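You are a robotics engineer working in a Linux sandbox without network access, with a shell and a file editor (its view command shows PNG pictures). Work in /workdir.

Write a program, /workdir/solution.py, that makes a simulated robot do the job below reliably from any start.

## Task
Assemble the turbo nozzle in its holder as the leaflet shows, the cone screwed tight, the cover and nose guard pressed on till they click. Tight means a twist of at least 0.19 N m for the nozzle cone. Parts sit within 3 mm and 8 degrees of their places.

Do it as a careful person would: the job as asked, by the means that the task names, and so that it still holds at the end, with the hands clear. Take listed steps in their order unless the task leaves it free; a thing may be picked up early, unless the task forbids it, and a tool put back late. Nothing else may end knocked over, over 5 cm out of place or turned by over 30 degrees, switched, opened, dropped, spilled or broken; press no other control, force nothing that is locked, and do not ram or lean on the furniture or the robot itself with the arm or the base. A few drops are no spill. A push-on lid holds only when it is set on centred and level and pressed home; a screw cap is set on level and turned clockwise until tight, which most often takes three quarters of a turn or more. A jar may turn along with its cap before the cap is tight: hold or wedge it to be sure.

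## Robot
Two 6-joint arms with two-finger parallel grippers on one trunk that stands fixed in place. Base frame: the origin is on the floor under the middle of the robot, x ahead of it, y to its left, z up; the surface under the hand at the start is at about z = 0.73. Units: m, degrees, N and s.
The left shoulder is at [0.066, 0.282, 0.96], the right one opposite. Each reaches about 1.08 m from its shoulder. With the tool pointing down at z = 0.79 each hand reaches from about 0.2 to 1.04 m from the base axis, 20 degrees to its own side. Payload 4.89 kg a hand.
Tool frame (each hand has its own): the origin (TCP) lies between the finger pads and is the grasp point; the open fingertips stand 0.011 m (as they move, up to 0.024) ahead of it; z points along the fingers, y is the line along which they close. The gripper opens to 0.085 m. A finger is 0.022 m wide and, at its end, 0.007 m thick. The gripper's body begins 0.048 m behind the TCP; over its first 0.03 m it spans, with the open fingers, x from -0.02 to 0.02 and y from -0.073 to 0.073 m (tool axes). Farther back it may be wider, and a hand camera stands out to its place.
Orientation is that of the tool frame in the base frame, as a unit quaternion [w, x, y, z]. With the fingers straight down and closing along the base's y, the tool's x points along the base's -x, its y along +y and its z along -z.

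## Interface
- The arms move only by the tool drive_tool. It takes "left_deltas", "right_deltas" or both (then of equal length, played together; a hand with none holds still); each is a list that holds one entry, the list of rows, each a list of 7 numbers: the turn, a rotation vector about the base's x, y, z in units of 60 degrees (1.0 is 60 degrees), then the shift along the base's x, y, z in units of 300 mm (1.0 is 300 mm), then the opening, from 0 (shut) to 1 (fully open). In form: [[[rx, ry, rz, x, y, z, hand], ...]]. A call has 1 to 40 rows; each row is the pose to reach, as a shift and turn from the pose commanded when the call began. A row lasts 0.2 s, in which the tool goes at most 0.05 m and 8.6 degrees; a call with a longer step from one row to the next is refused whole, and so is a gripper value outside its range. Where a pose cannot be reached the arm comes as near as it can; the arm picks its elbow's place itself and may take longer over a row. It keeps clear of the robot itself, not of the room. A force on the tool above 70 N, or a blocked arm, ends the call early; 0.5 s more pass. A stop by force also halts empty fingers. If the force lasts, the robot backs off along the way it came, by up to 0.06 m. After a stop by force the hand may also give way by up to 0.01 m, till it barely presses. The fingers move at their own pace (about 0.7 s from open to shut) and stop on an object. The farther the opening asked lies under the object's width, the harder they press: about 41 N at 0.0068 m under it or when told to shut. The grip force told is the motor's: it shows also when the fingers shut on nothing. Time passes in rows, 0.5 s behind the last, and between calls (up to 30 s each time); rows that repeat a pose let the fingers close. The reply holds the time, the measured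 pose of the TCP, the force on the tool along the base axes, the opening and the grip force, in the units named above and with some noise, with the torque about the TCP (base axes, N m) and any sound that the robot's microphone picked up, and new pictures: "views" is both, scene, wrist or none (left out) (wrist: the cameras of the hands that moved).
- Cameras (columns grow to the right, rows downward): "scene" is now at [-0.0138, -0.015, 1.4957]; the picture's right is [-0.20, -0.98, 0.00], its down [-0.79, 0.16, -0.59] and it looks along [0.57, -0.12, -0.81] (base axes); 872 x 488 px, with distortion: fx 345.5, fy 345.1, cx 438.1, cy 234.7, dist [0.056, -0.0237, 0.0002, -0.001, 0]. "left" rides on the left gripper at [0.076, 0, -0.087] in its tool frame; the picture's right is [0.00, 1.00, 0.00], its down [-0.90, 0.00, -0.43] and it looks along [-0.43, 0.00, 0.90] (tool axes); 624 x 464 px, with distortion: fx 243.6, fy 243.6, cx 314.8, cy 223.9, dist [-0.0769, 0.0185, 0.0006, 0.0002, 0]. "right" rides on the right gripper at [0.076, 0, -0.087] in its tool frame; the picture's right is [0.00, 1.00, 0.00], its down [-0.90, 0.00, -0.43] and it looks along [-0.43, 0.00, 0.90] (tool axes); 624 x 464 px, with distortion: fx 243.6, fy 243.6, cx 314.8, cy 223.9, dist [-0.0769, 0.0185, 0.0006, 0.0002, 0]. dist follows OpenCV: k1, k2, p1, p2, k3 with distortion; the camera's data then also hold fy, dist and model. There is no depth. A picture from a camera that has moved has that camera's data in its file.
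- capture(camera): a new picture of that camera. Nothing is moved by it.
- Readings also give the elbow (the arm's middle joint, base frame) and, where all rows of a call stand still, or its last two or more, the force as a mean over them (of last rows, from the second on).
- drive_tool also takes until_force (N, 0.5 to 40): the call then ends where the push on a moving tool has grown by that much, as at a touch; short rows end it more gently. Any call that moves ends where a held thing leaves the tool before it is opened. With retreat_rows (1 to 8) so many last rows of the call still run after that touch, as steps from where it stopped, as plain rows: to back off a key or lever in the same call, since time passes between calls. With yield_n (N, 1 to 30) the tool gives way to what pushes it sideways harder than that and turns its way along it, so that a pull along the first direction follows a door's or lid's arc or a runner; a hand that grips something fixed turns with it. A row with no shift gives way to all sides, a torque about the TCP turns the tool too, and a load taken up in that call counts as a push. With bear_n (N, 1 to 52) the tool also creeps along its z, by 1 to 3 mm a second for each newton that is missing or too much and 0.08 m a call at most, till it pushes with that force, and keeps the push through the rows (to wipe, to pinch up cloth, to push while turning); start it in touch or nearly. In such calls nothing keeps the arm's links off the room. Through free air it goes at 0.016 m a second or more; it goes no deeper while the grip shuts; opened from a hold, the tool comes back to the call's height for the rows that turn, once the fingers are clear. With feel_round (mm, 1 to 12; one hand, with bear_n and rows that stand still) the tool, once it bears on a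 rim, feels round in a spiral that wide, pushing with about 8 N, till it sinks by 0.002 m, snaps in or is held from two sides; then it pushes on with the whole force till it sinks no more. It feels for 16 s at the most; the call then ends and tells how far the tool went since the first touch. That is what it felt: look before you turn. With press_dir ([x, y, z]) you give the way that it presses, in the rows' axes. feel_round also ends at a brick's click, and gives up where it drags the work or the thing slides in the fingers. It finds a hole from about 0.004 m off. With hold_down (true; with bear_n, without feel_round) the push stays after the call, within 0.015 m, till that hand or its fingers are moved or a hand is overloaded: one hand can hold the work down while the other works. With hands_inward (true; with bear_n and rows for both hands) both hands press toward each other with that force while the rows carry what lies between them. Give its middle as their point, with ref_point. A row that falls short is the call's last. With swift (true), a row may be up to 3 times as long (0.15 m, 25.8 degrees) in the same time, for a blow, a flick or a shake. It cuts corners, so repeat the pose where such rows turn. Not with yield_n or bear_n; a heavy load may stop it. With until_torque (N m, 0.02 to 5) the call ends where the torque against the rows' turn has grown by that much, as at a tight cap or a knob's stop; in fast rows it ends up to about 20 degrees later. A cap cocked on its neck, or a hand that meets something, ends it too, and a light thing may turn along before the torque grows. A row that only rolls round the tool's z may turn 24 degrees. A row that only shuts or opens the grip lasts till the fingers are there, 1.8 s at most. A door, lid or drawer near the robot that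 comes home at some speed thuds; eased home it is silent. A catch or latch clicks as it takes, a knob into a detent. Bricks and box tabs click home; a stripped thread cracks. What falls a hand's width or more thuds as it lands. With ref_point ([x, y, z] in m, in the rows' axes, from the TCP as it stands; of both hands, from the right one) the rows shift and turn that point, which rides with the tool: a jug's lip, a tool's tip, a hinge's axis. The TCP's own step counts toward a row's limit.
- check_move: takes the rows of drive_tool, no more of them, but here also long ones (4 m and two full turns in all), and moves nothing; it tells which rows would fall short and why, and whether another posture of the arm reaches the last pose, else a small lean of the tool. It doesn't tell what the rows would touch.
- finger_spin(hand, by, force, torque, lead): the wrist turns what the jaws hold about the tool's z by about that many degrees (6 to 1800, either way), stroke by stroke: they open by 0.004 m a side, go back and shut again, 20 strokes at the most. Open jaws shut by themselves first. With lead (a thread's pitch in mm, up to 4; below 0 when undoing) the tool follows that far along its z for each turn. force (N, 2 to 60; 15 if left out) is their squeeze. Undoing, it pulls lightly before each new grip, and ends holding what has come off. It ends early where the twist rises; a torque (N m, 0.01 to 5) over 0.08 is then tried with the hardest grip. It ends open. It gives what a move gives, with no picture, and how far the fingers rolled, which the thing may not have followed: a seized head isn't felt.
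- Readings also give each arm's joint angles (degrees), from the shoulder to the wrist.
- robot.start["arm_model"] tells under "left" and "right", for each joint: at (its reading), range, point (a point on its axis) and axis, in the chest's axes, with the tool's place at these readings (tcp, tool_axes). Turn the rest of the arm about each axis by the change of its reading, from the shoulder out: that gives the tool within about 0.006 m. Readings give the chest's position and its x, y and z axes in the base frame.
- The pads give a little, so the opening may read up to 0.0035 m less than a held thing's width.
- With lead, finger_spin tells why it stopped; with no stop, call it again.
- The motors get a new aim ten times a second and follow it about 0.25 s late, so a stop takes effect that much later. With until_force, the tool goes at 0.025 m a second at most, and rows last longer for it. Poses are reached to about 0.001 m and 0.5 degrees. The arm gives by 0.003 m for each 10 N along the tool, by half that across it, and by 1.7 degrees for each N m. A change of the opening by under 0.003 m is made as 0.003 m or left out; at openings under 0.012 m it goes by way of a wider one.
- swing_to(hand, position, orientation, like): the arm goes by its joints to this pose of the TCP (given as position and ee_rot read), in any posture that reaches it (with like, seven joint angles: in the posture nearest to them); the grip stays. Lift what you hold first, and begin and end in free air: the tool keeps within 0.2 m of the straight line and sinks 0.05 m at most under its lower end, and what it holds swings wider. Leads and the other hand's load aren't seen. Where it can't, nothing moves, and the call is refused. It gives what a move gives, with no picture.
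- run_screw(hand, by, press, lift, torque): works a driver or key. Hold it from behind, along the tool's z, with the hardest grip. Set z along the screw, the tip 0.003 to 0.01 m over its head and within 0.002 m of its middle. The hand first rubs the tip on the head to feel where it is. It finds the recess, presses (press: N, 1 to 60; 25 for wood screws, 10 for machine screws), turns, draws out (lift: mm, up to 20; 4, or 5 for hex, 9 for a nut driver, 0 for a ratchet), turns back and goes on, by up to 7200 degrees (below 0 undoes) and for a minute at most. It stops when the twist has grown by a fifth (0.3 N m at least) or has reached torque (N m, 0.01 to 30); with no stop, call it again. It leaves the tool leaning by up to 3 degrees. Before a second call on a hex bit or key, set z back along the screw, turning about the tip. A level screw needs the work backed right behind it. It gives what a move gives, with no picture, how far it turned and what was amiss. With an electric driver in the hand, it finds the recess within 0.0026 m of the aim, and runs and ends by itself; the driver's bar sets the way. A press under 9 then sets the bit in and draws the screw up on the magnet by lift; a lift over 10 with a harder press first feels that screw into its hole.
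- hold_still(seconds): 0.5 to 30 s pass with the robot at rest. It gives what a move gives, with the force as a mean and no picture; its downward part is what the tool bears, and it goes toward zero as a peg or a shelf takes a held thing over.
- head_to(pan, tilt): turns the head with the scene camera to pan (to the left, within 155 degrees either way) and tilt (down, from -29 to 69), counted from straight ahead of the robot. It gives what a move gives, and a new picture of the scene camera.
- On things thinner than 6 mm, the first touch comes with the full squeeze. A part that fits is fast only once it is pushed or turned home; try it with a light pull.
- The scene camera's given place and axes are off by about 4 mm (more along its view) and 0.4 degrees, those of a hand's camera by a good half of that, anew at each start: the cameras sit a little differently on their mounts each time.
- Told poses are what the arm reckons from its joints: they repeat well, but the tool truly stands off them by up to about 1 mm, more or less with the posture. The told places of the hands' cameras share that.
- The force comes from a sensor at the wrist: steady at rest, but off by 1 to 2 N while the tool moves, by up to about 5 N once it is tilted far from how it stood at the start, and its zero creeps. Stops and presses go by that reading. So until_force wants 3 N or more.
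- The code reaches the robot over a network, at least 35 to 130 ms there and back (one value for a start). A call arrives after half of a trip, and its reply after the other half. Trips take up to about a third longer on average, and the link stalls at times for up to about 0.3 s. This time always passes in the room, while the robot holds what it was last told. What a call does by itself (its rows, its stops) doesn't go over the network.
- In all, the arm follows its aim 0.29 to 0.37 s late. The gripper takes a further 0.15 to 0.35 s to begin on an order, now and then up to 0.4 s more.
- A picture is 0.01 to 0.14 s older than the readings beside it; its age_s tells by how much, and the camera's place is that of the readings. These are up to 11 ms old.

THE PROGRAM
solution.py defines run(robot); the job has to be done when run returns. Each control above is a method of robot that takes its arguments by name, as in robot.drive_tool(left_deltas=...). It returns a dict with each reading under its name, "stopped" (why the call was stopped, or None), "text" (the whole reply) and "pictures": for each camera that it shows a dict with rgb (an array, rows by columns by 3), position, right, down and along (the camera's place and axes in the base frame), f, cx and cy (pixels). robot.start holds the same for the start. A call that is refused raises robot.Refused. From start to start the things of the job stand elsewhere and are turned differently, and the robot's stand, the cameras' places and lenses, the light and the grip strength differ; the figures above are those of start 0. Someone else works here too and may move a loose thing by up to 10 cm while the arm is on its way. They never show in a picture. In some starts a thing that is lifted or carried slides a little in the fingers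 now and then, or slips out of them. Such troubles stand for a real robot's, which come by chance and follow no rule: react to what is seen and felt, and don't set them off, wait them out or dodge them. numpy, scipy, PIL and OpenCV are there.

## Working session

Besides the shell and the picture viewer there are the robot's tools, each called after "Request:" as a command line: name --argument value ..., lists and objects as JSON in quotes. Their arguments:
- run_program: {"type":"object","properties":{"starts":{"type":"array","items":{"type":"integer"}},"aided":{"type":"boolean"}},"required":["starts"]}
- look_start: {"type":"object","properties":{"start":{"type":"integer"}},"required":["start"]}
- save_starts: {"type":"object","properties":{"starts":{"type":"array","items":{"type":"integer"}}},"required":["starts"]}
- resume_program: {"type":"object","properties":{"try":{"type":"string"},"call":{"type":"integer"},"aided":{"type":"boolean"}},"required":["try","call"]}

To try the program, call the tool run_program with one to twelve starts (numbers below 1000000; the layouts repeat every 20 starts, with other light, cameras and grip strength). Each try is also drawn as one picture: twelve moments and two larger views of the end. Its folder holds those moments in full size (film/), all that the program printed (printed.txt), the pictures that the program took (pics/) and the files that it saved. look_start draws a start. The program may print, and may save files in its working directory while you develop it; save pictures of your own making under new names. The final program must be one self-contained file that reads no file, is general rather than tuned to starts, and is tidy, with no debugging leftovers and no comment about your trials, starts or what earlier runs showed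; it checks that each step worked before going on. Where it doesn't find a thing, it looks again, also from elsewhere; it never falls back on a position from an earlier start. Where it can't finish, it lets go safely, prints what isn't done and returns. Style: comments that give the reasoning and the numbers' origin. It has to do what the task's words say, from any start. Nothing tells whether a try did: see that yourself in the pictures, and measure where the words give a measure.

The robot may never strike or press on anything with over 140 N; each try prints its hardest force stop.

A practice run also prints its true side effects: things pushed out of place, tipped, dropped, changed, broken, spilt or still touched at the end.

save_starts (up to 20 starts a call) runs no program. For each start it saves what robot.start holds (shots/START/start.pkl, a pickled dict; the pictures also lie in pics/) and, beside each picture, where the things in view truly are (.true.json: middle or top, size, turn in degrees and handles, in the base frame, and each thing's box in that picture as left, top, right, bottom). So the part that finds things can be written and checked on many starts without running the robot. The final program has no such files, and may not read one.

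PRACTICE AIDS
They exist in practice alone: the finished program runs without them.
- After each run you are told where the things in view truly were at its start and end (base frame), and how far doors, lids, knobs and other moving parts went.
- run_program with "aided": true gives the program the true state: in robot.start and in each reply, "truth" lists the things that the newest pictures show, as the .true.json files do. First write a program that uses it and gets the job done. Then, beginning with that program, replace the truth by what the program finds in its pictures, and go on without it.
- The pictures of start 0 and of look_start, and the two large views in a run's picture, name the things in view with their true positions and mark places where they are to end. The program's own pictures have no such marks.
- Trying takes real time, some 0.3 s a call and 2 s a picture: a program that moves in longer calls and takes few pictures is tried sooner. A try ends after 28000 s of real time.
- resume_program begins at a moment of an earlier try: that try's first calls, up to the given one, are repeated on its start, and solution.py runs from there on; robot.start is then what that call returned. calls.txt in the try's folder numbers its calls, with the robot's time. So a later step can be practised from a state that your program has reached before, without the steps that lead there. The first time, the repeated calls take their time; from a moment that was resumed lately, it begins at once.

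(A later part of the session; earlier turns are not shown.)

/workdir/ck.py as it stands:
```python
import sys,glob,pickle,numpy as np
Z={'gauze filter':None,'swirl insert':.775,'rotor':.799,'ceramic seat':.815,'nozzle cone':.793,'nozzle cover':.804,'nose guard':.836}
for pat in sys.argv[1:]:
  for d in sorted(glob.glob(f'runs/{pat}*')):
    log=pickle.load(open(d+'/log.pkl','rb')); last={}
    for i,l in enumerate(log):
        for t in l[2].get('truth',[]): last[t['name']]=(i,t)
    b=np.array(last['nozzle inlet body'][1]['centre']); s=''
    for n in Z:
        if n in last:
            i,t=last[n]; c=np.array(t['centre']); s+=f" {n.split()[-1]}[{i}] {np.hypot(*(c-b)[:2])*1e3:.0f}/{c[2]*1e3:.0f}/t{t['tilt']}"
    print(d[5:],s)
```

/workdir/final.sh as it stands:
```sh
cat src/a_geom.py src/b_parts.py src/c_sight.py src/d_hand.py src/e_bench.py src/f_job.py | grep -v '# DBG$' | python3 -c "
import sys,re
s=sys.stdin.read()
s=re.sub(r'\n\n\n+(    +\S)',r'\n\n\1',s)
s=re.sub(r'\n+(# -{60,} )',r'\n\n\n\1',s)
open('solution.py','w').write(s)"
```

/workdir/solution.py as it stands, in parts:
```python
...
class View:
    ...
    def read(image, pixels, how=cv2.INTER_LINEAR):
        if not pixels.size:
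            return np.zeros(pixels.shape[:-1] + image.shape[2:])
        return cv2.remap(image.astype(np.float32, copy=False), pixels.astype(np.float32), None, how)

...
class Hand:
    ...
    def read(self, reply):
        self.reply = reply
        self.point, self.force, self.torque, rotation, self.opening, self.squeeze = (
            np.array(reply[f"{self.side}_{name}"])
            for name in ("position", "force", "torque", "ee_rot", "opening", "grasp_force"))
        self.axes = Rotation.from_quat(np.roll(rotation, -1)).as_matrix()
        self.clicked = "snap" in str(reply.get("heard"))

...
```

```bash
cd /workdir && sed -n 920,1380p solution.py
```

```text
        if min(likeness) < BODY.sure:
            return False
        hand.mount_error = error
        hand.nozzle = bench.nozzle = body.foot - BODY.home * UP
        return True

    def get_ready(self):
        self.find_holder()
        # The nearer hand comes last, as it then goes on with the work.
        farthest_first = sorted(self.hands, key=lambda hand: -apart(hand.shoulder, self.bench.nozzle))
        self.hands = [hand for hand in farthest_first if self.calibrate(hand) or self.calibrate(hand)]
        if not self.hands:
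            raise Mishap("the inlet body could not be measured")
        self.use_nearest(self.bench.nozzle)

    # ------------------------------------------------------------ finding parts

    def look_from(self, stances, opening):
        """The views from the stances, or from as little above them as is clear; those out of reach are left out."""
        views = []
        for stance in stances:
            perch = self.bench.perch(self.hand, stance, opening)
            if perch:
                self.bench.travel(self.hand, perch, opening, look=True)
                views.append(self.hand.view())
        return views

    def look_at(self, part, pose):
        """Two close views, from sides well apart, of a part that may have this pose; fewer if it is out of reach."""
        self.use_nearest(pose.foot)
        bench, hand, middle, opening = self.bench, self.hand, part.middle(pose), 2 * part.radius + 0.02
        crown = np.r_[middle[:2], part.cloud(pose)[:, 2].max()]
        taller = bench.clutter(but=part, floor=crown[2])

        def screened(stance):
            sight = np.linspace(crown, stance.point + stance.axes @ MOUNT_PLACE, 40)
            return max(0.0, 0.8 * part.radius - taller.query(sight)[0].min())

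        ahead, outward = bench.yaw / 2, bearing(middle - hand.shoulder)
        side = 1 if hand.aim.yaw > ahead else -1
        ways = [(ahead + side * yaw, 0) for yaw in (90, 0, -90, 30, -30, 135, -135)]
        ways += [(outward + side * yaw, -25) for yaw in (45, -45)]  # pointing outward adds some 0.09 m to the reach
        perches = [bench.perch(hand, Stance(middle, *way).backed(crown[2] - middle[2] + 0.04), opening) for way in ways]
        perches = sorted(filter(None, perches), key=screened)
        others = [perch for perch in perches if abs(perch.yaw - perches[0].yaw) > 55]
        return self.look_from(perches[:1] + others[:1], opening)

    def survey(self, overviews):
        """Looks over the bench and notes where each loose part may be."""
        bench, hand = self.bench, self.hand
        stances = [Stance(bench.spot(back, left) + up * UP, bench.yaw + yaw) for back, left, up, yaw in overviews]
        views = self.look_from(map(hand.in_reach, stances), 0.06)
        for view in views:
            view.blank(bench.stack())
        # The gaudy ones first: once known, they can't be taken for the grey ones, nor the cone's gleam for the seat.
        order = ["red", "yellow", "blue", "green", "black", "steel", "white"]
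        for part in sorted(PARTS[len(bench.fitted):], key=lambda part: order.index(part.paint[0][0])):
            found = search(part, views, hand.nozzle[2], bench.plausible)
            self.leads[part] = [pose for merit, pose in found if merit > max(0.4 * part.sure, 0.5 * found[0][0])][:3]
            if self.leads[part]:
                bench.loose[part] = self.leads[part][0]
            if found and found[0][0] > part.sure:
                for view in views:
                    view.blank(part.cloud(found[0][1]))

    def look_closely(self, part, guess):
        """The exact pose of a part; None if it is not there."""
        bench, views, top = self.bench, self.look_at(part, guess), self.tops.get(part, UP)
        if len(views) < 2:
            return None
        for view, other in itertools.product(views, bench.loose.keys() - {part}):
            view.blank(other.cloud(bench.loose[other]))
        spot = np.r_[part.middle(guess)[:2], self.hand.nozzle[2]]
        levels = np.array([0, bench.PLATE] if apart(spot, bench.nozzle) < 0.075 else [0])
        likeness, pose = best_first(locate(part, views, spot + level * UP, 0.015, expected=top) for level in levels)[0]
        pose = pose.moved(UP * min(spot[2] + levels - part.lowest(pose), key=abs))
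        if likeness < 2 * part.sure and bench.clutter(but=part).query(part.cloud(pose))[0].min() < 0.01:
            # It fits none too well and is next to something, so it may lean on that.
            propped = locate(part, views, spot, 0.015, 0.018, top)
            if propped[0] > 1.25 * max(likeness, part.sure):
                likeness, pose = propped
        return pose if likeness * bench.trust(part.middle(pose)) > part.sure else None

    def find(self, part):
        for overviews in OVERVIEWS + [None]:
            while self.leads.get(part):
                pose = self.look_closely(part, self.leads[part].pop(0))
                if pose:
                    self.bench.loose[part] = pose
                    return pose
            if overviews:
                self.survey(overviews)
        # It may have got into the cone or the cover, the two that are big enough.
        hollow = [other for other in self.bench.loose if other.height > 0.05 and other is not part]
        raise Mishap("it is nowhere to be seen", hollow)

    # ------------------------------------------------------------ handling

    def failed_twice(self, stance):
        """Whether two tries have come to nothing within 25 mm of a stance and 18 degrees of the line it closes on."""
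        return sum(apart(stance.point, old.point) < 0.025 and abs(stance.axes[:, 1] @ old.axes[:, 1]) > 0.95
                   for old in self.tried) > 1

    def roomiest(self, options, clutter, load=None, least=-1.5 * MM):
        """Of (stance, width between the fingers, ...) in the order of preference, the first with room enough to come
        down, else the roomiest. None if all have under the least room; the spheres stand 1.5 mm off the real hand."""
        best = least, None
        for option in options:
            stance, width = option[:2]
            if self.failed_twice(stance):
                continue
            room = min(self.bench.room(self.hand, stance.shifted(rise * UP), width + GAPE, clutter, load, landing=True)
                       for rise in (0, 0.02, 0.05))
            if room >= self.bench.MARGIN:
                return option
            best = max(best, (room, option), key=lambda each: each[0])
        return best[1]

    def roomiest_grip(self, part, pose, options, **limit):
        return self.roomiest(options, self.bench.clutter(but=part, floor=part.lowest(pose) + 1.5 * MM), **limit)

    def grip_to_fit(self, part, pose):
        """The grip from above in which an upright part goes onto the nozzle: (stance, width), or None."""
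        yaws = self.bench.yaw / 2 + np.array(sorted(range(-90, 91, 15), key=abs))
        return self.roomiest_grip(part, pose, [(from_above(part, pose, yaw), part.width) for yaw in yaws])

    def grip_to_turn(self, part, pose, tilt):
        """A grip across a part's axis from which the wrist can bring it to a tilt: (stance, width, the pitch that
        does it), or None."""
        yaws = bearing(pose.axis) + np.arange(-360, 361, 180) if 4 < pose.tilt < 176 else np.arange(-180, 181, 30)
        options = []
        for pitch, yaw, lean in itertools.product(SLANTS, sorted(yaws, key=abs), {tilt, -tilt}):
            stance = Stance(pose.at(part.waist), yaw, pitch)
            held = stance.holds(pose)
            after = wrap(righting(held) + lean)
            if PITCHES[0] - 1 < after < PITCHES[1] + 1:
                stance = stance.shifted(stance.axes @ pad_offset(part, held, pitch, after))
                options.append((stance, 2 * part.radius, after))
        return self.roomiest_grip(part, pose, options)

    def grip_to_shift(self, part, pose):
        """Any grip in reach that keeps off what the part lies against: (stance, width, pitch), or None."""
        def grips(between, yaws, width):
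            # As deep as there is room for; with its axis less than 4 mm between the pads, it would be squeezed out.
            # A step is as much as a pad's corner sinks when the hand is pitched.
            tips = np.r_[between[:2], max(part.lowest(pose) + 1.5 * MM, between[2] - PAD)]
            top = between[2] + (pose.at([0, part.height])[:, 2].max() - between[2]) * (abs(pose.axis[2]) > 0.7)
            rises = np.arange(0, max(4 * MM, top - tips[2] - 4 * MM), 3.5 * MM)
            return [(Stance(tips + aside * heading(yaw) + rise * UP, yaw, pitch).backed(fingertip(width)), width, pitch)
                    for pitch in (0, -20, 20) for rise in rises[bool(pitch):5]
                    for aside in (0, 5 * MM, -5 * MM) for yaw in wrap(bearing(pose.axis) + np.array(yaws))]

        across = grips(pose.at(part.waist), range(-180, 180, 180 if 4 < pose.tilt < 176 else 15), 2 * part.radius)
        # Taken by its ends it may spring out, so that is only for where it lies hard against something.
        endwise = grips(part.middle(pose), [-90, 90], part.height) if 75 < pose.tilt < 105 else []
        return self.roomiest_grip(part, pose, across, least=2 * MM) or self.roomiest_grip(part, pose, across + endwise)

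    def take(self, part, pose, grip):
        """Lowers the open fingers round a part and shuts them."""
        neighbours = self.bench.neighbours(part, pose)
        if grip is None:
            raise Mishap("the fingers have no room beside it", neighbours)
        (stance, width), hand = grip[:2], self.hand
        above = self.bench.perch(hand, stance, width + GAPE)
        if above is None:
            raise Mishap("the hand can't get over it")
        self.bench.travel(hand, above, width + GAPE)
        self.tried.append(stance)
        if hand.feel(stance, 6):
            # A finger that ends on the holder's plate is still deep enough.
            if hand.point[2] - stance.point[2] > self.bench.PLATE + 0.5 * MM:
                raise Mishap("the fingers met something on the way down", neighbours)
            stance = stance.at_height(hand.point[2] + 0.5 * MM)
        hand.move(stance)
        hand.shut_on(part, pose, width)

    def release(self):
        hand, self.tried = self.hand, []
        self.bench.loose[hand.part] = hand.load()
        if hand.part.ends == "alike":
            self.tops[hand.part] = hand.load().axis
        hand.let_go(hand.width + GAPE)

    def placing(self, spot, yaw, pitch):
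        """The stance in which the held part rests on a spot."""
        stance, part = Stance(np.zeros(3), yaw, pitch), self.hand.part
        pose = stance.carries(self.hand.held)
        return stance.shifted(spot - np.r_[part.middle(pose)[:2], part.lowest(pose)])

    def free_spots(self, part):
        """Spots in front of the holder, away from the bench's edges and from the other parts, the best first."""
        spots = np.array([self.bench.spot(back, left) for back in (-0.11, -0.15, -0.19)
                          for left in (0, 0.05, -0.05, 0.1, -0.1)])
        spots[:, 2] = self.hand.nozzle[2]
        gaps = self.bench.clutter(but=part).query(spots + 0.01 * UP)[0]
        return spots[np.argsort(-np.minimum(gaps, 0.06), kind="stable")][:8]

    def set_down(self, pitch, wanted=lambda pose: True):
        """Puts the held part on a free spot, with the hand at this pitch, in a pose that is wanted if there is one."""
        bench, hand, part = self.bench, self.hand, self.hand.part
        yaws = sorted(np.arange(-150, 151, 30), key=lambda yaw: abs(yaw - hand.aim.yaw))
        options = [(self.placing(spot, yaw, pitch), hand.width) for spot in self.free_spots(part) for yaw in yaws]
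        around = bench.clutter(but=part), part.cloud(hand.held)
        option = (self.roomiest((each for each in options if wanted(each[0].carries(hand.held))), *around)
                  or self.roomiest(options, *around))
        if option is None:
            raise Mishap("there is no room to put it down")
        stance = option[0]
        bench.travel(hand, stance.shifted(SLIDE * UP))
        self.tried.append(stance)
        hand.feel(stance.shifted(-6 * MM * UP), 4)
        self.release()
        self.leads[part] = [bench.loose[part]]

    def stand_up(self, part, pose):
        """One step toward standing free: from upside down to lying, or from lying to standing. Where the slanted
        hand has no room for that, the part is first moved to where it has."""
        tilt = part.rests[1] if pose.tilt > 107 else 0  # the wrist turns it by 107 degrees at the most
        grip = self.grip_to_turn(part, pose, tilt)
        if grip:
            self.take(part, pose, grip)
            self.set_down(grip[2])
        else:
            grip = self.grip_to_shift(part, pose)
            self.take(part, pose, grip)
            self.set_down(grip[2], lambda after: self.grip_to_turn(part, after, tilt))

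    def pick_up(self, part):
        """Ends with the part upright in the fingers."""
        for _ in range(6):
            pose = self.find(part)
            grip = pose.tilt < 4 and self.grip_to_fit(part, pose)
            if grip:
                return self.take(part, pose, grip)
            self.stand_up(part, pose)
        raise Mishap("it would not stand up")

    # ------------------------------------------------------------ fitting

    def gap(self):
        """How far the held part is above its seat."""
        hand = self.hand
        return hand.load().foot[2] - hand.nozzle[2] - hand.part.home

    def allow_for_sliding(self):
        """Looks how far the held part has slid down between the pads since it was taken.
        Where the shade between the fingers hides that, it is left to the touch."""
        hand, part = self.hand, self.hand.part
        poses = [hand.load().moved(-slide * UP) for slide in np.arange(0, min(part.bite, SLIDE), 0.5 * MM)]
        view = hand.view()
        likeness = [view.likeness(part, pose)[0] for pose in poses]
        if max(likeness) > part.sure:
            hand.held = hand.stance().holds(poses[np.argmax(likeness)])

    def lower_onto_nozzle(self, yaw):
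        """Lowers the held part till it bears. Where it stands on a rim instead of going down, it is lifted off and
        tried a little to each side."""
        hand, part = self.hand, self.hand.part
        above = self.placing(hand.nozzle + (part.entry + SLIDE) * UP, yaw, righting(hand.held))
        self.bench.travel(hand, above, look=True)
        self.allow_for_sliding()
        for aside in np.vstack([np.zeros(3), 0.9 * MM * circle(4), 1.8 * MM * circle(8)]):
            goal = self.placing(hand.nozzle + aside + (part.home - 3 * MM) * UP, yaw, righting(hand.held))
            hand.move(goal.at_height(hand.aim.point[2]))
            hand.feel(goal, 4)
            # If it seems a little high, but too low to be on a rim, it has slid in the fingers.
            if self.gap() < TRAVEL[part.fixing] + part.rim - 1.5 * MM:
                return
            hand.move(hand.aim.shifted(3 * MM * UP))
        raise Mishap("it does not go down onto its place")

    def wound_back(self):
        """The yaw from which the wrist has room for a clockwise stroke of 240 degrees over the nozzle."""
        return bearing(self.hand.nozzle - self.hand.shoulder) + 120

    def screw_tight(self):
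        """Turns the held cone clockwise in strokes of the wrist, pressing lightly, till the twist is there."""
        hand, part = self.hand, self.hand.part
        # It rests on the start of the thread; if it seems to be higher, it has slid down in the fingers.
        hand.held = hand.stance().holds(hand.load().moved(-UP * max(0.0, self.gap() - TRAVEL["screw"])))
        for _ in range(12):  # six strokes take it down its thread
            start = Stance(np.r_[hand.nozzle[:2], hand.point[2]], self.wound_back())
            # It runs with 0.05 N m. The last turn is slower, as a stop takes effect late.
            pace = 8 if self.gap() > 1.6 * MM else 4
            stopped = hand.move(start.turned(-240), degrees=pace, bear_n=4, until_torque=0.2)
            # After a stop the hand springs back, and the body has some play in its holder; so the twist that counts is
            # read at rest. 0.28 N m is well over the 0.19 asked, and the thread bears 0.45.
            for _ in range(15 * stopped):
                hand.move(hand.aim.turned(-2))
                if hand.torque[2] > 0.28:
                    if self.gap() > SEATED:
                        raise Mishap("it jams before it is down")
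                    return
            cone = Pose(np.r_[hand.nozzle[:2], hand.load().foot[2]])
            hand.move(hand.aim.shifted(1.2 * MM * UP), settle=0)  # the arm gives that much under the 4 N
            self.release()
            hand.aim = hand.stance()
            hand.move(from_above(part, cone, start.yaw), settle=1)
            hand.shut_on(part, cone, part.width)
        raise Mishap("it does not come tight")

    def press_home(self):
        """Lets go of the held part and presses on its top till it clicks. That takes up to 23 N, under which it
        might slide in the grip."""
        hand, part = self.hand, self.hand.part
        pose = Pose(hand.nozzle + (part.home + TRAVEL["snap"]) * UP)
        opening = part.width - 0.013  # the fingertips are 7 mm thick, so they then just cover its rim
        top = Stance(pose.at(part.height), hand.aim.yaw).backed(fingertip(opening))
        self.release()
        hand.move(top.shifted(8 * MM * UP), settle=0)
        hand.move(opening=opening, settle=0)
        hand.feel(top.shifted(-4 * MM * UP), 4)
        for _ in range(15):  # each step adds some 3 N
            if hand.clicked or hand.force[2] > 35:
                break
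            hand.move(hand.aim.shifted(-1.5 * MM * UP), settle=1)
        clicked = hand.clicked
        hand.move(top.shifted(8 * MM * UP))
        if not clicked:
            self.try_pull(part, pose)

    def try_pull(self, part, pose):
        """A part that did not click may have been home already; then it holds against a light pull."""
        hand = self.hand
        self.take(part, pose, (from_above(part, pose, hand.aim.yaw), part.width))
        hand.move()
        rest = hand.force[2]
        hand.move(hand.aim.shifted(2.5 * MM * UP))
        if hand.force[2] > rest - 3:
            if part.ends == "alike":
                hand.held = part.reversed(hand.held)  # upside down it goes on as far, but never clicks
            self.set_down(0)
            raise Mishap("it does not click")
        self.release()

    def sits(self, part, views):
        """The pose in which the views show a part upright on the nozzle, at its seat or a little above; else None."""
        if not views:
            raise Mishap("the hand can't get to see the nozzle")
        for view in views:
            view.floor = self.hand.nozzle[2] + (BODY.home + BODY.height) * (part.fixing == "drop")
        poses = [Pose(self.hand.nozzle + (part.home + rise * MM) * UP) for rise in range(-2, 10)]
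        pose = max(poses, key=lambda each: likeness_in(views, part, each))
        pose = refine(part, pose, views, [0.5, 0.5, 1, 0, 0, 0])[0]
        likeness = likeness_in(views, part, pose)
        return pose if likeness > part.sure and self.is_down(part, pose) else None

    def is_down(self, part, pose):
        return pose.foot[2] - self.hand.nozzle[2] - part.home < TRAVEL[part.fixing] + SEATED

    def fasten(self, part):
        """Finishes with the held part, which rests in its place."""
        if part.fixing == "screw":
            try:
                self.screw_tight()
            finally:
                if self.hand.part:
                    self.release()  # even after a mishap: half screwed on, it must not be pulled at
        elif part.fixing == "snap":
            self.press_home()
        else:
            self.release()
            if not self.sits(part, self.look_at(part, self.bench.loose[part])):
                raise Mishap("it does not sit in its place")
        self.bench.add(part)

    def fit(self, part):
        self.pick_up(part)
        self.lower_onto_nozzle(self.wound_back() if part.fixing == "screw" else self.hand.aim.yaw)
        self.fasten(part)

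    # ------------------------------------------------------------ when things go wrong

    def free_hand(self):
        """Puts down what the hand still holds, and raises it over anything that may have fallen."""
        hand = self.hand
        hand.read(self.robot.hold_still(seconds=2))  # for fresh readings, with the arm and any fallen part at rest
        hand.aim = hand.stance()
        if hand.part and hand.squeeze > 10:
            try:
                self.set_down(np.clip(righting(hand.held), *PITCHES))
            except Mishap:
                if hand.squeeze > 10:
                    hand.feel(hand.aim.at_height(BENCH), 4)
        hand.let_go(max(hand.opening, hand.width + GAPE))
        hand.move(hand.in_reach(hand.aim.at_height(max(hand.aim.point[2], BENCH + 0.2))))

    def review(self):
        """Looks at the nozzle and deals with what it finds: the part in work may have come to rest on it,
        or have knocked others off."""
        bench, part = self.bench, PARTS[len(self.bench.fitted)]
        self.leads = {}
        bench.loose[part] = Pose(bench.nozzle + part.entry * UP)  # the highest that it can be
        views = self.look_at(part, bench.loose[part])
        del bench.loose[part]
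        while True:
            pose = self.sits(part, views)
            if pose and part.fixing == "drop":
                return bench.add(part)
            if pose:
                bench.loose[part] = pose
                self.take(part, pose, (from_above(part, pose, self.hand.aim.yaw), part.width))
                return self.fasten(part)
            seat = self.hand.nozzle + part.home * UP
            likeness, pose = locate(part, views, seat, 0.012, part.entry - part.home + 0.004)
            if likeness > part.sure + 0.07:  # with so many poses to choose from, something always fits a little
                bench.loose[part] = pose
                self.stand_up(part, pose)
                raise Mishap("it lay askew on the nozzle")
            if not bench.fitted or bench.fitted[-1].fixing != "drop" or self.sits(bench.fitted[-1], views):
                return None
            part = bench.fitted.pop()

    def recover(self, in_the_way):
        self.free_hand()
        self.review()
        for part in in_the_way:
            self.pick_up(part)
            self.set_down(0)

    def assemble(self):
        bench, troubles, in_the_way = self.bench, collections.Counter(), None
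        while len(bench.fitted) < len(PARTS):
            part = PARTS[len(bench.fitted)]
            try:
                if in_the_way is None:
                    self.fit(part)
                else:
                    self.recover(in_the_way)
                in_the_way = None
            except (Mishap, self.robot.Refused) as mishap:
                trouble = f"{part.name}: {mishap}"
                troubles[trouble] += 1
                if troubles[trouble] > 5 or sum(troubles.values()) > 25:
                    raise Mishap(trouble) from mishap
                print(f"{trouble}; trying again.")
                # Other parts are moved only where a plain second try has not helped.
                in_the_way = getattr(mishap, "in_the_way", []) if troubles[trouble] > 1 else []

    def withdraw(self):
        try:
            if self.hand:
                self.free_hand()
                self.park(self.hand)
        except (Mishap, self.robot.Refused) as mishap:
            print(f"The hand is not parked: {mishap}.")


def run(robot):
    job = Job(robot)
    try:
        job.get_ready()
        job.assemble()
    except (Mishap, robot.Refused) as mishap:
        print(f"Stopped: {mishap}.")
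    job.withdraw()
    missing = [part.name for part in PARTS[len(job.bench.fitted) if job.bench else 0:]]
    print("Not fitted: " + ", ".join(missing) + "." if missing else "The nozzle is assembled.")
```

```bash
cd /workdir && python3 ck.py 048 | tail -30; grep -n -i "met something\|trouble\|mishap" runs/048_start73/notes.txt | head -30; cat runs/048_start73/printed.txt | head -30
```

```text
048_start165  filter[444] 0/764/t0 insert[444] 0/775/t0 rotor[444] 0/799/t0 seat[444] 0/815/t0 cone[444] 0/793/t0 cover[444] 0/804/t0 guard[444] 0/836/t0
048_start167  filter[465] 0/764/t0 insert[465] 0/775/t0 rotor[465] 0/799/t0 seat[465] 0/815/t0 cone[465] 0/793/t0 cover[465] 0/804/t0 guard[465] 0/836/t0
048_start169  filter[321] 0/764/t0 insert[321] 0/775/t0 rotor[321] 1/799/t0 seat[321] 1/815/t0 cone[321] 0/793/t0 cover[321] 0/804/t0 guard[321] 1/836/t0
048_start172  filter[499] 0/764/t180 insert[499] 0/775/t0 rotor[499] 0/799/t0 seat[499] 0/815/t0 cone[499] 0/793/t0 cover[499] 0/804/t0 guard[499] 0/836/t0
048_start73  filter[547] 0/764/t0 insert[547] 0/775/t0 rotor[547] 0/799/t0 seat[547] 0/815/t0 cone[547] 0/793/t0 cover[547] 0/804/t0 guard[547] 0/836/t0
048_start81  filter[399] 1/764/t0 insert[399] 0/775/t0 rotor[399] 1/799/t0 seat[399] 1/815/t0 cone[399] 0/793/t0 cover[399] 0/804/t0 guard[399] 0/836/t0
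15:[49] MISHAP gauze filter: it slipped out of the fingers []
42:[117] MISHAP rotor: it slipped out of the fingers []
48:[132] MISHAP rotor: it lay askew on the nozzle []
59:[148] MISHAP rotor: it slipped out of the fingers []
80:[201] MISHAP ceramic seat: it slipped out of the fingers []
90:[222] MISHAP ceramic seat: the fingers met something on the way down ['nozzle cone']
100:[243] MISHAP ceramic seat: the fingers met something on the way down ['nozzle cone']
122:[305] MISHAP ceramic seat: the fingers did not get hold of it []
132:[324] MISHAP ceramic seat: the fingers met something on the way down []
142:[345] MISHAP ceramic seat: the fingers met something on the way down []
152:[366] MISHAP ceramic seat: the fingers met something on the way down []
172:[421] MISHAP nozzle cone: it slipped out of the fingers []
gauze filter: it slipped out of the fingers; trying again.
rotor: it slipped out of the fingers; trying again.
rotor: it lay askew on the nozzle; trying again.
rotor: it slipped out of the fingers; trying again.
ceramic seat: it slipped out of the fingers; trying again.
ceramic seat: the fingers met something on the way down; trying again.
ceramic seat: the fingers met something on the way down; trying again.
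ceramic seat: the fingers did not get hold of it; trying again.
ceramic seat: the fingers met something on the way down; trying again.
ceramic seat: the fingers met something on the way down; trying again.
ceramic seat: the fingers met something on the way down; trying again.
nozzle cone: it slipped out of the fingers; trying again.
The nozzle is assembled.
```

```bash
cd /workdir && sed -n 76,168p runs/048_start73/notes.txt | cut -c1-220; ls runs/048_start73 | head; ls runs/048_start73/pics | wc -l
```

```text
[190] sits rotor 0.63 [0.43 0.19 0.5 ] T(605 -120 799 t0 y-133)
[193] seen ceramic seat 0.61 [636.33  34.09 734.47] tilt 0 0 dz -0 T(636 34 734 t0 y-87)
[197] shut ceramic seat 0.016 29.6 [1.2 0.  0.9]
[197] FORCED ('ceramic seat', 'near', 0.82) [ 0.64 -0.1   0.8 ]
[201] MISHAP ceramic seat: it slipped out of the fingers []
[206] sits ceramic seat 0.17 [ 0.31  0.3  -1.88] T(650 -92 734 t0 y143)
[206] askew ceramic seat 0.22 [ 615.98 -116.91  829.13] 86 88 T(650 -92 734 t0 y143)
[206] sits rotor 0.63 [ 0.38  0.19 -0.17] T(605 -120 799 t0 y-133)
[210] survey nozzle cover [(0.76, array([ 547., -283.]), 102)] T(548 -283 752 t102 y-111)
[210] survey nose guard [(0.51, array([511., -87.]), 0), (0.21, array([ 574., -134.]), 90)] T(511 -85 736 t0 y-33)
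[210] survey nozzle cone [(0.25, array([ 686., -124.]), 102), (0.25, array([ 687., -124.]), 102)] T(688 -117 749 t102 y-127)
[210] survey ceramic seat [(0.35, array([650., -93.]), 0), (0.27, array([ 713., -411.]), 90)] T(650 -92 734 t0 y143)
[215] seen ceramic seat 0.62 [649.35 -91.48 734.79] tilt 0 0 dz 0.3 T(650 -92 734 t0 y143)
[215] turning (-90, -40, -40)
[222] MISHAP ceramic seat: the fingers met something on the way down ['nozzle cone']
[228] sits ceramic seat 0.17 [ 0.39  0.24 -1.97] T(650 -92 734 t0 y143)
[228] askew ceramic seat 0.19 [ 617.89 -118.02  825.76] 87 87 T(650 -92 734 t0 y143)
[228] sits rotor 0.65 [ 0.36  0.2  -0.07] T(605 -120 799 t0 y-133)
[232] survey nozzle cover [(0.78, array([ 547., -283.]), 102)] T(548 -283 752 t102 y-111)
[232] survey nose guard [(0.49, array([511., -87.]), 0), (0.19, array([ 573., -110.]), 90)] T(511 -85 736 t0 y-33)
[232] survey nozzle cone [(0.27, array([ 688., -111.]), 102), (0.27, array([ 688., -111.]), 102)] T(688 -118 749 t102 y-122)
[232] survey ceramic seat [(0.34, array([649., -92.]), 0), (0.26, array([ 709., -421.]), 90)] T(650 -92 734 t0 y143)
[237] seen ceramic seat 0.62 [649.47 -91.45 734.65] tilt 0 0 dz 0.2 T(650 -92 734 t0 y143)
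[237] turning (120, 51, 51)
[243] MISHAP ceramic seat: the fingers met something on the way down ['nozzle cone']
[249] sits ceramic seat 0.16 [ 0.34  0.17 -2.01] T(650 -92 734 t0 y143)
[249] askew ceramic seat 0.2 [ 616.57 -117.83  828.42] 81 91 T(650 -92 734 t0 y143)
[249] sits rotor 0.6 [0.39 0.08 0.08] T(605 -120 799 t0 y-133)
[253] survey nozzle cover [(0.78, array([ 547., -283.]), 102)] T(548 -283 752 t102 y-111)
[253] survey nose guard [(0.51, array([511., -87.]), 0), (0.2, array([ 573., -110.]), 90)] T(511 -85 736 t0 y-33)
[253] survey nozzle cone [(0.26, array([ 687., -113.]), 102), (0.26, array([ 688., -109.]), 102)] T(688 -118 749 t102 y-122)
[253] survey ceramic seat [(0.31, array([650., -93.]), 0), (0.28, array([ 712., -411.]), 90)] T(650 -92 734 t0 y143)
[255] seen nozzle cone 0.44 [ 688.67 -117.81  749.69] tilt 102 174 dz -0.4 T(688 -118 749 t102 y-122)
[255] turning None
[259] shut nozzle cone 0.0416 38.2 [0.1 0.5 2.4]
[264] touch [ 509.86 -163.82  764.59] 0 0 0.5059 [ 0.7  0.8 -0.7]
[268] seen nozzle cone 0.33 [ 491.96 -163.75  749.58] tilt 102 180 dz -0.5 T(492 -164 749 t102 y-116)
[268] turning (0, -40, 62)
[273] shut nozzle cone 0.0416 32.0 [-1.3 -0.1  0.5]
[280] touch [ 452.4  -152.62  751.2 ] 90 62 -0.7036 [-0.5 -4.4  2.6]
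[285] seen nozzle cone 0.27 [ 452.92 -162.12  763.36] tilt 0 0 dz -0.2 T(453 -163 764 t0 y68)
[289] shut nozzle cone 0.0416 31.5 [1.3 0.2 2.3]
[294] touch [ 492.04 -163.82  766.74] 0 0 0.05883 [ 0.7  0.2 -0.1]
[299] seen ceramic seat 0.58 [649.54 -91.66 734.73] tilt 0 0 dz 0.2 T(650 -92 734 t0 y143)
[299] turning (0, 20, 20)
[305] shut ceramic seat 0.0063 0.1 [2.1 0.  4.6]
[305] MISHAP ceramic seat: the fingers did not get hold of it []
[311] sits ceramic seat 0.15 [ 0.35  0.29 -1.66] T(649 -91 734 t0 y142)
[311] askew ceramic seat 0.15 [ 604.82 -119.42  813.27] 10 27 T(649 -91 734 t0 y142)
[311] sits rotor 0.61 [0.46 0.23 0.25] T(605 -120 799 t0 y-133)
[315] survey nozzle cover [(0.82, array([ 547., -281.]), 102)] T(548 -283 752 t102 y-111)
[315] survey nose guard [(0.5, array([511., -87.]), 0), (0.21, array([ 609., -148.]), 90)] T(511 -85 736 t0 y-33)
[315] survey nozzle cone [(0.25, array([ 493., -165.]), 0), (0.16, array([633., 136.]), 102)] T(492 -164 764 t0 y69)
[315] survey ceramic seat [(0.35, array([650., -92.]), 0), (0.28, array([ 709., -417.]), 90)] T(649 -91 734 t0 y142)
[320] seen ceramic seat 0.63 [648.97 -90.58 735.22] tilt 0 0 dz 0.7 T(649 -91 734 t0 y142)
[320] turning (0, 20, 20)
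[324] MISHAP ceramic seat: the fingers met something on the way down []
[330] sits ceramic seat 0.14 [ 0.37  0.02 -2.22] T(649 -91 734 t0 y142)
[330] askew ceramic seat 0.15 [ 604.83 -119.7   813.09] 10 32 T(649 -91 734 t0 y142)
[330] sits rotor 0.61 [ 0.49 -0.02 -0.16] T(605 -120 799 t0 y-133)
[334] survey nozzle cover [(0.77, array([ 547., -283.]), 102)] T(548 -283 752 t102 y-111)
[334] survey nose guard [(0.48, array([511., -87.]), 0), (0.22, array([ 610., -148.]), 90)] T(511 -85 736 t0 y-33)
[334] survey nozzle cone [(0.24, array([ 492., -166.]), 0), (0.18, array([571., 138.]), 102)] T(492 -164 764 t0 y69)
[334] survey ceramic seat [(0.33, array([650., -92.]), 0), (0.25, array([ 708., -415.]), 90)] T(649 -91 734 t0 y142)
[339] seen ceramic seat 0.62 [648.93 -90.5  735.08] tilt 0 0 dz 0.6 T(649 -91 734 t0 y142)
[339] turning (-60, -40, -40)
[345] MISHAP ceramic seat: the fingers met something on the way down []
[351] sits ceramic seat 0.15 [ 0.56  0.34 -1.71] T(649 -91 734 t0 y142)
[351] askew ceramic seat 0.14 [ 604.7  -118.47  813.74] 15 -44 T(649 -91 734 t0 y142)
[351] sits rotor 0.64 [0.49 0.4  0.04] T(605 -120 799 t0 y-133)
[355] survey nozzle cover [(0.77, array([ 547., -283.]), 102)] T(548 -283 752 t102 y-111)
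[355] survey nose guard [(0.49, array([511., -87.]), 0), (0.2, array([ 608., -148.]), 90)] T(511 -85 736 t0 y-33)
[355] survey nozzle cone [(0.25, array([ 492., -166.]), 0), (0.17, array([ 602., -153.]), 102)] T(492 -164 764 t0 y69)
[355] survey ceramic seat [(0.33, array([650., -92.]), 0), (0.28, array([ 712., -412.]), 90)] T(649 -91 734 t0 y142)
[360] seen ceramic seat 0.62 [648.84 -90.48 735.24] tilt 0 0 dz 0.8 T(649 -91 734 t0 y142)
[360] turning (-60, -40, -40)
[366] MISHAP ceramic seat: the fingers met something on the way down []
[372] sits ceramic seat 0.14 [ 0.45  0.36 -1.55] T(649 -91 734 t0 y142)
[372] askew ceramic seat 0.12 [ 603.94 -118.95  813.1 ] 19 -30 T(649 -91 734 t0 y142)
[372] sits rotor 0.64 [0.4  0.36 0.31] T(605 -120 799 t0 y-133)
[376] survey nozzle cover [(0.78, array([ 547., -283.]), 102)] T(548 -283 752 t102 y-111)
[376] survey nose guard [(0.49, array([512., -87.]), 0), (0.21, array([ 609., -150.]), 90)] T(511 -85 736 t0 y-33)
[376] survey nozzle cone [(0.24, array([ 493., -166.]), 0), (0.17, array([ 603., -152.]), 102)] T(492 -164 764 t0 y69)
[376] survey ceramic seat [(0.35, array([650., -92.]), 0), (0.27, array([ 708., -420.]), 90)] T(649 -91 734 t0 y142)
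[381] seen ceramic seat 0.63 [648.94 -90.46 734.84] tilt 0 0 dz 0.4 T(649 -91 734 t0 y142)
[381] turning (150, -34, -34)
[388] shut ceramic seat 0.016 30.9 [2.3 0.3 1.2]
[395] touch [467.04 -15.85 758.5 ] 150 -34 1.1 [2.  0.3 1.4]
[400] seen ceramic seat 0.57 [460.55 -12.34 734.77] tilt 0 0 dz 0.3 T(461 -13 734 t0 y141)
[404] shut ceramic seat 0.016 28.3 [1.3 0.3 2. ]
[406] slid ceramic seat 6 0.18 0.16 0.016 T(605 -120 846 t0 y141) off[-0. -0. -0.] dt0
[409] bears -0.4 [0. 0. 0.] [0.14 0.24] [1.3 1.3 2.8]
[413] sits ceramic seat 0.65 [0.18 0.29 0.09] T(605 -120 815 t0 y141)
calls.txt
film
film.png
log.pkl
notes.txt
pics
printed.txt
solution.py
316
```

```bash
cd /workdir && python3 - <<'E'
p='src/f_job.py'
s=open(p).read()
old="""                if troubles[trouble] > 5 or sum(troubles.values()) > 25:
"""
new="""                # Eight tries are four different grips, each tried twice.
                if troubles[trouble] > 8 or sum(troubles.values()) > 25:
"""
assert s.count(old)==1
open(p,'w').write(s.replace(old,new))
E
sh final.sh && awk 'length>120' solution.py; grep -n "note(\|truth\|DBG\|open(" solution.py; python3 -c "import ast;ast.parse(open('solution.py').read());print('ok')"; cp solution.py final_v2.py; md5sum solution.py
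```

```text
ok
6dd3ed8c9359727a172cf09b6ce0ea97  solution.py
```

Request:
run_program --starts '[180,181,182,183,184,185,186,187,188,189]'

```text
start 180: the program ran to its end; ended at 690 s after 240 calls; force stops 0; side effects: none; picture: runs/049_start180/film.png
truly, at the start (base frame, m): gauze filter middle [0.414, -0.038, 0.742], turned -161.0 degrees; swirl insert middle [0.383, -0.12, 0.741], turned 163.0 degrees; rotor middle [0.672, 0.041, 0.748], turned -49.0 degrees; ceramic seat middle [0.731, -0.209, 0.734], turned 115.0 degrees; nozzle cone middle [0.526, -0.151, 0.749], turned -177.0 degrees; nozzle cover middle [0.634, -0.228, 0.752], turned 144.0 degrees; nose guard middle [0.403, 0.029, 0.736], turned -118.0 degrees; yellow tray middle [0.605, 0.26, 0.741], turned -90.0 degrees; leaflet middle [0.879, 0.42, 0.863], turned -90.0 degrees; new piston middle [0.545, 0.535, 0.752], turned -90.0 degrees; nozzle inlet body middle [0.605, -0.07, 0.751], turned -90.0 degrees; rusty piston middle [0.705, 0.605, 0.752], turned -90.0 degrees; leaflet middle [0.873, -0.112, 0.863], turned -89.0 degrees; light switch rocker middle [0.984, 0.2, 1.193], turned to 7.0 degrees (shut -7.0, open 7.0)
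truly, at the end (base frame, m): rotor middle [0.605, -0.07, 0.799], turned -52.0 degrees; ceramic seat middle [0.605, -0.07, 0.815], turned 113.0 degrees; nozzle cone middle [0.605, -0.07, 0.793], turned -109.0 degrees; nozzle cover middle [0.605, -0.07, 0.804], turned 82.0 degrees; nose guard middle [0.605, -0.07, 0.836], turned -118.0 degrees; new piston middle [0.545, 0.535, 0.752], turned -90.0 degrees; rusty piston middle [0.705, 0.605, 0.752], turned -90.0 degrees
truly, parts that move: light switch rocker turns from -7 (shut) to 7 (open) degrees: 7 at the start, 7 to 7 on the way, 7 at the end
The nozzle is assembled.

start 181: the program ran to its end; ended at 753 s after 268 calls; force stops 0; side effects: none; picture: runs/049_start181/film.png
truly, at the start (base frame, m): gauze filter middle [0.585, 0.086, 0.742], turned -64.0 degrees; swirl insert middle [0.753, 0.158, 0.741], turned 135.0 degrees; rotor middle [0.603, -0.105, 0.748], turned 156.0 degrees; ceramic seat middle [0.594, -0.182, 0.734], turned -34.0 degrees; nozzle cone middle [0.658, 0.115, 0.749], turned 49.0 degrees; nozzle cover middle [0.663, -0.243, 0.752], turned 179.0 degrees; nose guard middle [0.528, -0.176, 0.736], turned 102.0 degrees; yellow tray middle [0.655, 0.31, 0.741], turned -90.0 degrees; nozzle inlet body middle [0.655, -0.02, 0.751], turned -90.0 degrees; light switch rocker middle [1.034, 0.25, 1.193], turned to 7.0 degrees (shut -7.0, open 7.0); leaflet middle [0.929, 0.47, 0.863], turned -90.0 degrees; leaflet middle [0.929, -0.02, 0.863], turned -90.0 degrees
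truly, at the end (base frame, m): swirl insert middle [0.655, -0.02, 0.775], turned 133.0 degrees; rotor middle [0.655, -0.02, 0.799], turned 153.0 degrees; ceramic seat middle [0.655, -0.02, 0.815], turned -37.0 degrees; nozzle cone middle [0.655, -0.02, 0.793], turned -116.0 degrees; nozzle cover middle [0.655, -0.02, 0.804], turned 69.0 degrees; nose guard middle [0.655, -0.02, 0.836], turned 102.0 degrees; new piston middle [0.595, 0.585, 0.752], turned -90.0 degrees
truly, parts that move: light switch rocker turns from -7 (shut) to 7 (open) degrees: 7 at the start, 7 to 7 on the way, 7 at the end
The nozzle is assembled.

start 182: the program ran to its end; ended at 682 s after 244 calls; force stops 0; side effects: none; picture: runs/049_start182/film.png
truly, at the start (base frame, m): gauze filter middle [0.571, -0.115, 0.742], turned 155.0 degrees; swirl insert middle [0.552, 0.055, 0.741], turned 172.0 degrees; rotor middle [0.776, -0.078, 0.748], turned -66.0 degrees; ceramic seat middle [0.652, 0.083, 0.734], turned 21.0 degrees; nozzle cone middle [0.697, 0.199, 0.749], turned -54.0 degrees; nozzle cover middle [0.751, 0.041, 0.752], turned 122.0 degrees; nose guard middle [0.559, -0.164, 0.736], turned -130.0 degrees; yellow tray middle [0.655, 0.31, 0.741], turned -90.0 degrees; nozzle inlet body middle [0.655, -0.02, 0.751], turned -90.0 degrees; leaflet middle [0.909, -0.03, 0.863], turned -90.0 degrees
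truly, at the end (base frame, m): nozzle cone middle [0.655, -0.02, 0.793], turned -29.0 degrees; nozzle cover middle [0.655, -0.02, 0.804], turned -123.0 degrees; nose guard middle [0.655, -0.02, 0.836], turned -130.0 degrees; new piston middle [0.595, 0.585, 0.752], turned -90.0 degrees
The nozzle is assembled.

start 183: the program ran to its end; ended at 687 s after 237 calls; force stops 0; side effects: none; picture: runs/049_start183/film.png
truly, at the start (base frame, m): gauze filter middle [0.516, -0.2, 0.742], turned 157.0 degrees; swirl insert middle [0.643, -0.058, 0.741], turned 97.0 degrees; rotor middle [0.633, -0.142, 0.748], turned 40.0 degrees; ceramic seat middle [0.688, 0.014, 0.734], turned -58.0 degrees; nozzle cone middle [0.561, -0.128, 0.749], turned 33.0 degrees; nozzle cover middle [0.599, -0.245, 0.752], turned 87.0 degrees; nose guard middle [0.788, -0.029, 0.736], turned 72.0 degrees; yellow tray middle [0.705, 0.21, 0.741], turned -90.0 degrees; nozzle inlet body middle [0.705, -0.12, 0.751], turned -90.0 degrees
truly, at the end (base frame, m): swirl insert middle [0.705, -0.12, 0.775], turned 95.0 degrees; rotor middle [0.705, -0.12, 0.799], turned 37.0 degrees; ceramic seat middle [0.705, -0.12, 0.815], turned -61.0 degrees; nozzle cone middle [0.705, -0.12, 0.793], turned -5.0 degrees; nozzle cover middle [0.705, -0.12, 0.804], turned -94.0 degrees; nose guard middle [0.705, -0.12, 0.836], turned 72.0 degrees; new piston middle [0.645, 0.485, 0.752], turned -90.0 degrees
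The nozzle is assembled.

start 184: the program ran to its end; ended at 709 s after 250 calls; force stops 0; side effects: none; picture: runs/049_start184/film.png
truly, at the start (base frame, m): gauze filter middle [0.564, 0.078, 0.742], turned 29.0 degrees; swirl insert middle [0.65, -0.055, 0.741], turned 82.0 degrees; rotor middle [0.655, 0.135, 0.748], turned -106.0 degrees; ceramic seat middle [0.607, 0.127, 0.734], turned 169.0 degrees; nozzle cone middle [0.806, 0.11, 0.749], turned -114.0 degrees; nozzle cover middle [0.665, -0.176, 0.752], turned 127.0 degrees; nose guard middle [0.749, -0.06, 0.736], turned 172.0 degrees; yellow tray middle [0.705, 0.36, 0.741], turned -90.0 degrees; nozzle inlet body middle [0.705, 0.03, 0.751], turned -90.0 degrees
truly, at the end (base frame, m): swirl insert middle [0.705, 0.03, 0.775], turned 79.0 degrees; rotor middle [0.705, 0.03, 0.799], turned -109.0 degrees; ceramic seat middle [0.705, 0.03, 0.815], turned 166.0 degrees; nozzle cone middle [0.705, 0.03, 0.793], turned 4.0 degrees; nozzle cover middle [0.705, 0.03, 0.804], turned 93.0 degrees; nose guard middle [0.705, 0.03, 0.836], turned 172.0 degrees; new piston middle [0.645, 0.635, 0.752], turned -90.0 degrees
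The nozzle is assembled.

start 185: the program ran to its end; ended at 829 s after 278 calls; force stops 0; side effects: none; picture: runs/049_start185/film.png
truly, at the start (base frame, m): gauze filter middle [0.655, -0.058, 0.742], turned 125.0 degrees; swirl insert middle [0.858, 0.141, 0.741], turned 38.0 degrees; rotor middle [0.587, 0.002, 0.748], turned 7.0 degrees; ceramic seat middle [0.794, 0.12, 0.734], turned -178.0 degrees; nozzle cone middle [0.83, -0.142, 0.749], turned -110.0 degrees; nozzle cover middle [0.821, -0.283, 0.752], turned -76.0 degrees; nose guard middle [0.624, -0.134, 0.736], turned 69.0 degrees; yellow tray middle [0.755, 0.26, 0.741], turned -90.0 degrees; nozzle inlet body middle [0.755, -0.07, 0.751], turned -90.0 degrees
truly, at the end (base frame, m): swirl insert middle [0.755, -0.07, 0.775], turned 36.0 degrees; rotor middle [0.755, -0.07, 0.799], turned 5.0 degrees; ceramic seat middle [0.755, -0.07, 0.815], turned 180.0 degrees; nozzle cone middle [0.755, -0.07, 0.793], turned -129.0 degrees; nozzle cover middle [0.755, -0.07, 0.804], turned 80.0 degrees; nose guard middle [0.755, -0.07, 0.836], turned 69.0 degrees; new piston middle [0.695, 0.535, 0.752], turned -90.0 degrees
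truly, parts that move: light switch rocker turns from -7 (shut) to 7 (open) degrees: 7 at the start, 7 to 7 on the way, 7 at the end
The nozzle is assembled.

start 186: the program ran to its end; ended at 678 s after 243 calls; force stops 0; side effects: none; picture: runs/049_start186/film.png
truly, at the start (base frame, m): gauze filter middle [0.691, 0.113, 0.742], turned -71.0 degrees; swirl insert middle [0.666, -0.065, 0.741], turned 57.0 degrees; rotor middle [0.505, -0.305, 0.748], turned 64.0 degrees; ceramic seat middle [0.364, -0.098, 0.734], turned -67.0 degrees; nozzle cone middle [0.428, 0.065, 0.749], turned -122.0 degrees; nozzle cover middle [0.616, -0.27, 0.752], turned -48.0 degrees; nose guard middle [0.506, -0.148, 0.736], turned 31.0 degrees; nozzle inlet body middle [0.605, -0.12, 0.751], turned -90.0 degrees; yellow tray middle [0.605, 0.21, 0.741], turned -90.0 degrees; leaflet middle [0.879, -0.12, 0.863], turned -90.0 degrees
truly, at the end (base frame, m): swirl insert middle [0.605, -0.12, 0.775], turned 54.0 degrees; rotor middle [0.605, -0.12, 0.799], turned 62.0 degrees; nozzle cone middle [0.605, -0.12, 0.793], turned -147.0 degrees; nozzle cover middle [0.605, -0.12, 0.804], turned 116.0 degrees; nose guard middle [0.605, -0.12, 0.836], turned 31.0 degrees; new piston middle [0.545, 0.485, 0.752], turned -90.0 degrees; rusty piston middle [0.705, 0.555, 0.752], turned -90.0 degrees
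The nozzle is assembled.

start 187: the program ran to its end; ended at 848 s after 284 calls; force stops 0; side effects: none; picture: runs/049_start187/film.png
truly, at the start (base frame, m): gauze filter middle [0.637, 0.067, 0.742], turned 172.0 degrees; swirl insert middle [0.841, 0.019, 0.741], turned -86.0 degrees; rotor middle [0.756, 0.208, 0.748], turned 153.0 degrees; ceramic seat middle [0.675, -0.005, 0.734], turned -41.0 degrees; nozzle cone middle [0.724, -0.141, 0.749], turned -28.0 degrees; nozzle cover middle [0.793, 0.085, 0.752], turned -37.0 degrees; nose guard middle [0.857, -0.034, 0.736], turned 80.0 degrees; yellow tray middle [0.755, 0.31, 0.741], turned -90.0 degrees; new piston middle [0.695, 0.585, 0.752], turned -90.0 degrees; nozzle inlet body middle [0.755, -0.02, 0.751], turned -90.0 degrees
truly, at the end (base frame, m): nozzle cone middle [0.755, -0.02, 0.793], turned -84.0 degrees; nozzle cover middle [0.755, -0.02, 0.804], turned -112.0 degrees; nose guard middle [0.755, -0.02, 0.836], turned 81.0 degrees; new piston middle [0.695, 0.585, 0.752], turned -90.0 degrees
swirl insert: it slipped out of the fingers; trying again.
The nozzle is assembled.

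start 188: the program ran to its end; ended at 785 s after 258 calls; force stops 0; side effects: none; picture: runs/049_start188/film.png
truly, at the start (base frame, m): gauze filter middle [0.749, 0.066, 0.742], turned 138.0 degrees; swirl insert middle [0.833, -0.079, 0.741], turned 154.0 degrees; rotor middle [0.803, 0.146, 0.748], turned 110.0 degrees; ceramic seat middle [0.707, -0.187, 0.734], turned -5.0 degrees; nozzle cone middle [0.658, -0.143, 0.749], turned -95.0 degrees; nozzle cover middle [0.506, -0.017, 0.752], turned 78.0 degrees; nose guard middle [0.597, -0.002, 0.736], turned -89.0 degrees; leaflet middle [0.911, -0.239, 0.863], turned -136.0 degrees; nozzle inlet body middle [0.732, -0.053, 0.751], turned -135.0 degrees; yellow tray middle [0.965, 0.18, 0.741], turned -135.0 degrees
truly, at the end (base frame, m): swirl insert middle [0.732, -0.053, 0.775], turned 152.0 degrees; rotor middle [0.732, -0.053, 0.799], turned 107.0 degrees; ceramic seat middle [0.732, -0.053, 0.815], turned -1.0 degrees; nozzle cone middle [0.732, -0.053, 0.793], turned -65.0 degrees; nozzle cover middle [0.732, -0.053, 0.804], turned 117.0 degrees; nose guard middle [0.732, -0.053, 0.836], turned -89.0 degrees
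The nozzle is assembled.

start 189: the program ran to its end; ended at 746 s after 257 calls; force stops 0; side effects: none; picture: runs/049_start189/film.png
truly, at the start (base frame, m): gauze filter middle [0.803, 0.131, 0.742], turned -116.0 degrees; swirl insert middle [0.722, -0.065, 0.741], turned 35.0 degrees; rotor middle [0.631, -0.073, 0.748], turned -65.0 degrees; ceramic seat middle [0.577, -0.076, 0.734], turned -14.0 degrees; nozzle cone middle [0.887, 0.072, 0.749], turned 131.0 degrees; nozzle cover middle [0.714, -0.151, 0.752], turned -40.0 degrees; nose guard middle [0.654, -0.028, 0.736], turned -136.0 degrees; nozzle inlet body middle [0.803, 0.018, 0.751], turned -135.0 degrees; leaflet middle [1.012, -0.137, 0.863], turned -138.0 degrees
truly, at the end (base frame, m): nozzle cone middle [0.803, 0.017, 0.793], turned -176.0 degrees; nozzle cover middle [0.803, 0.017, 0.804], turned 100.0 degrees; nose guard middle [0.803, 0.018, 0.836], turned -136.0 degrees
The nozzle is assembled.
```

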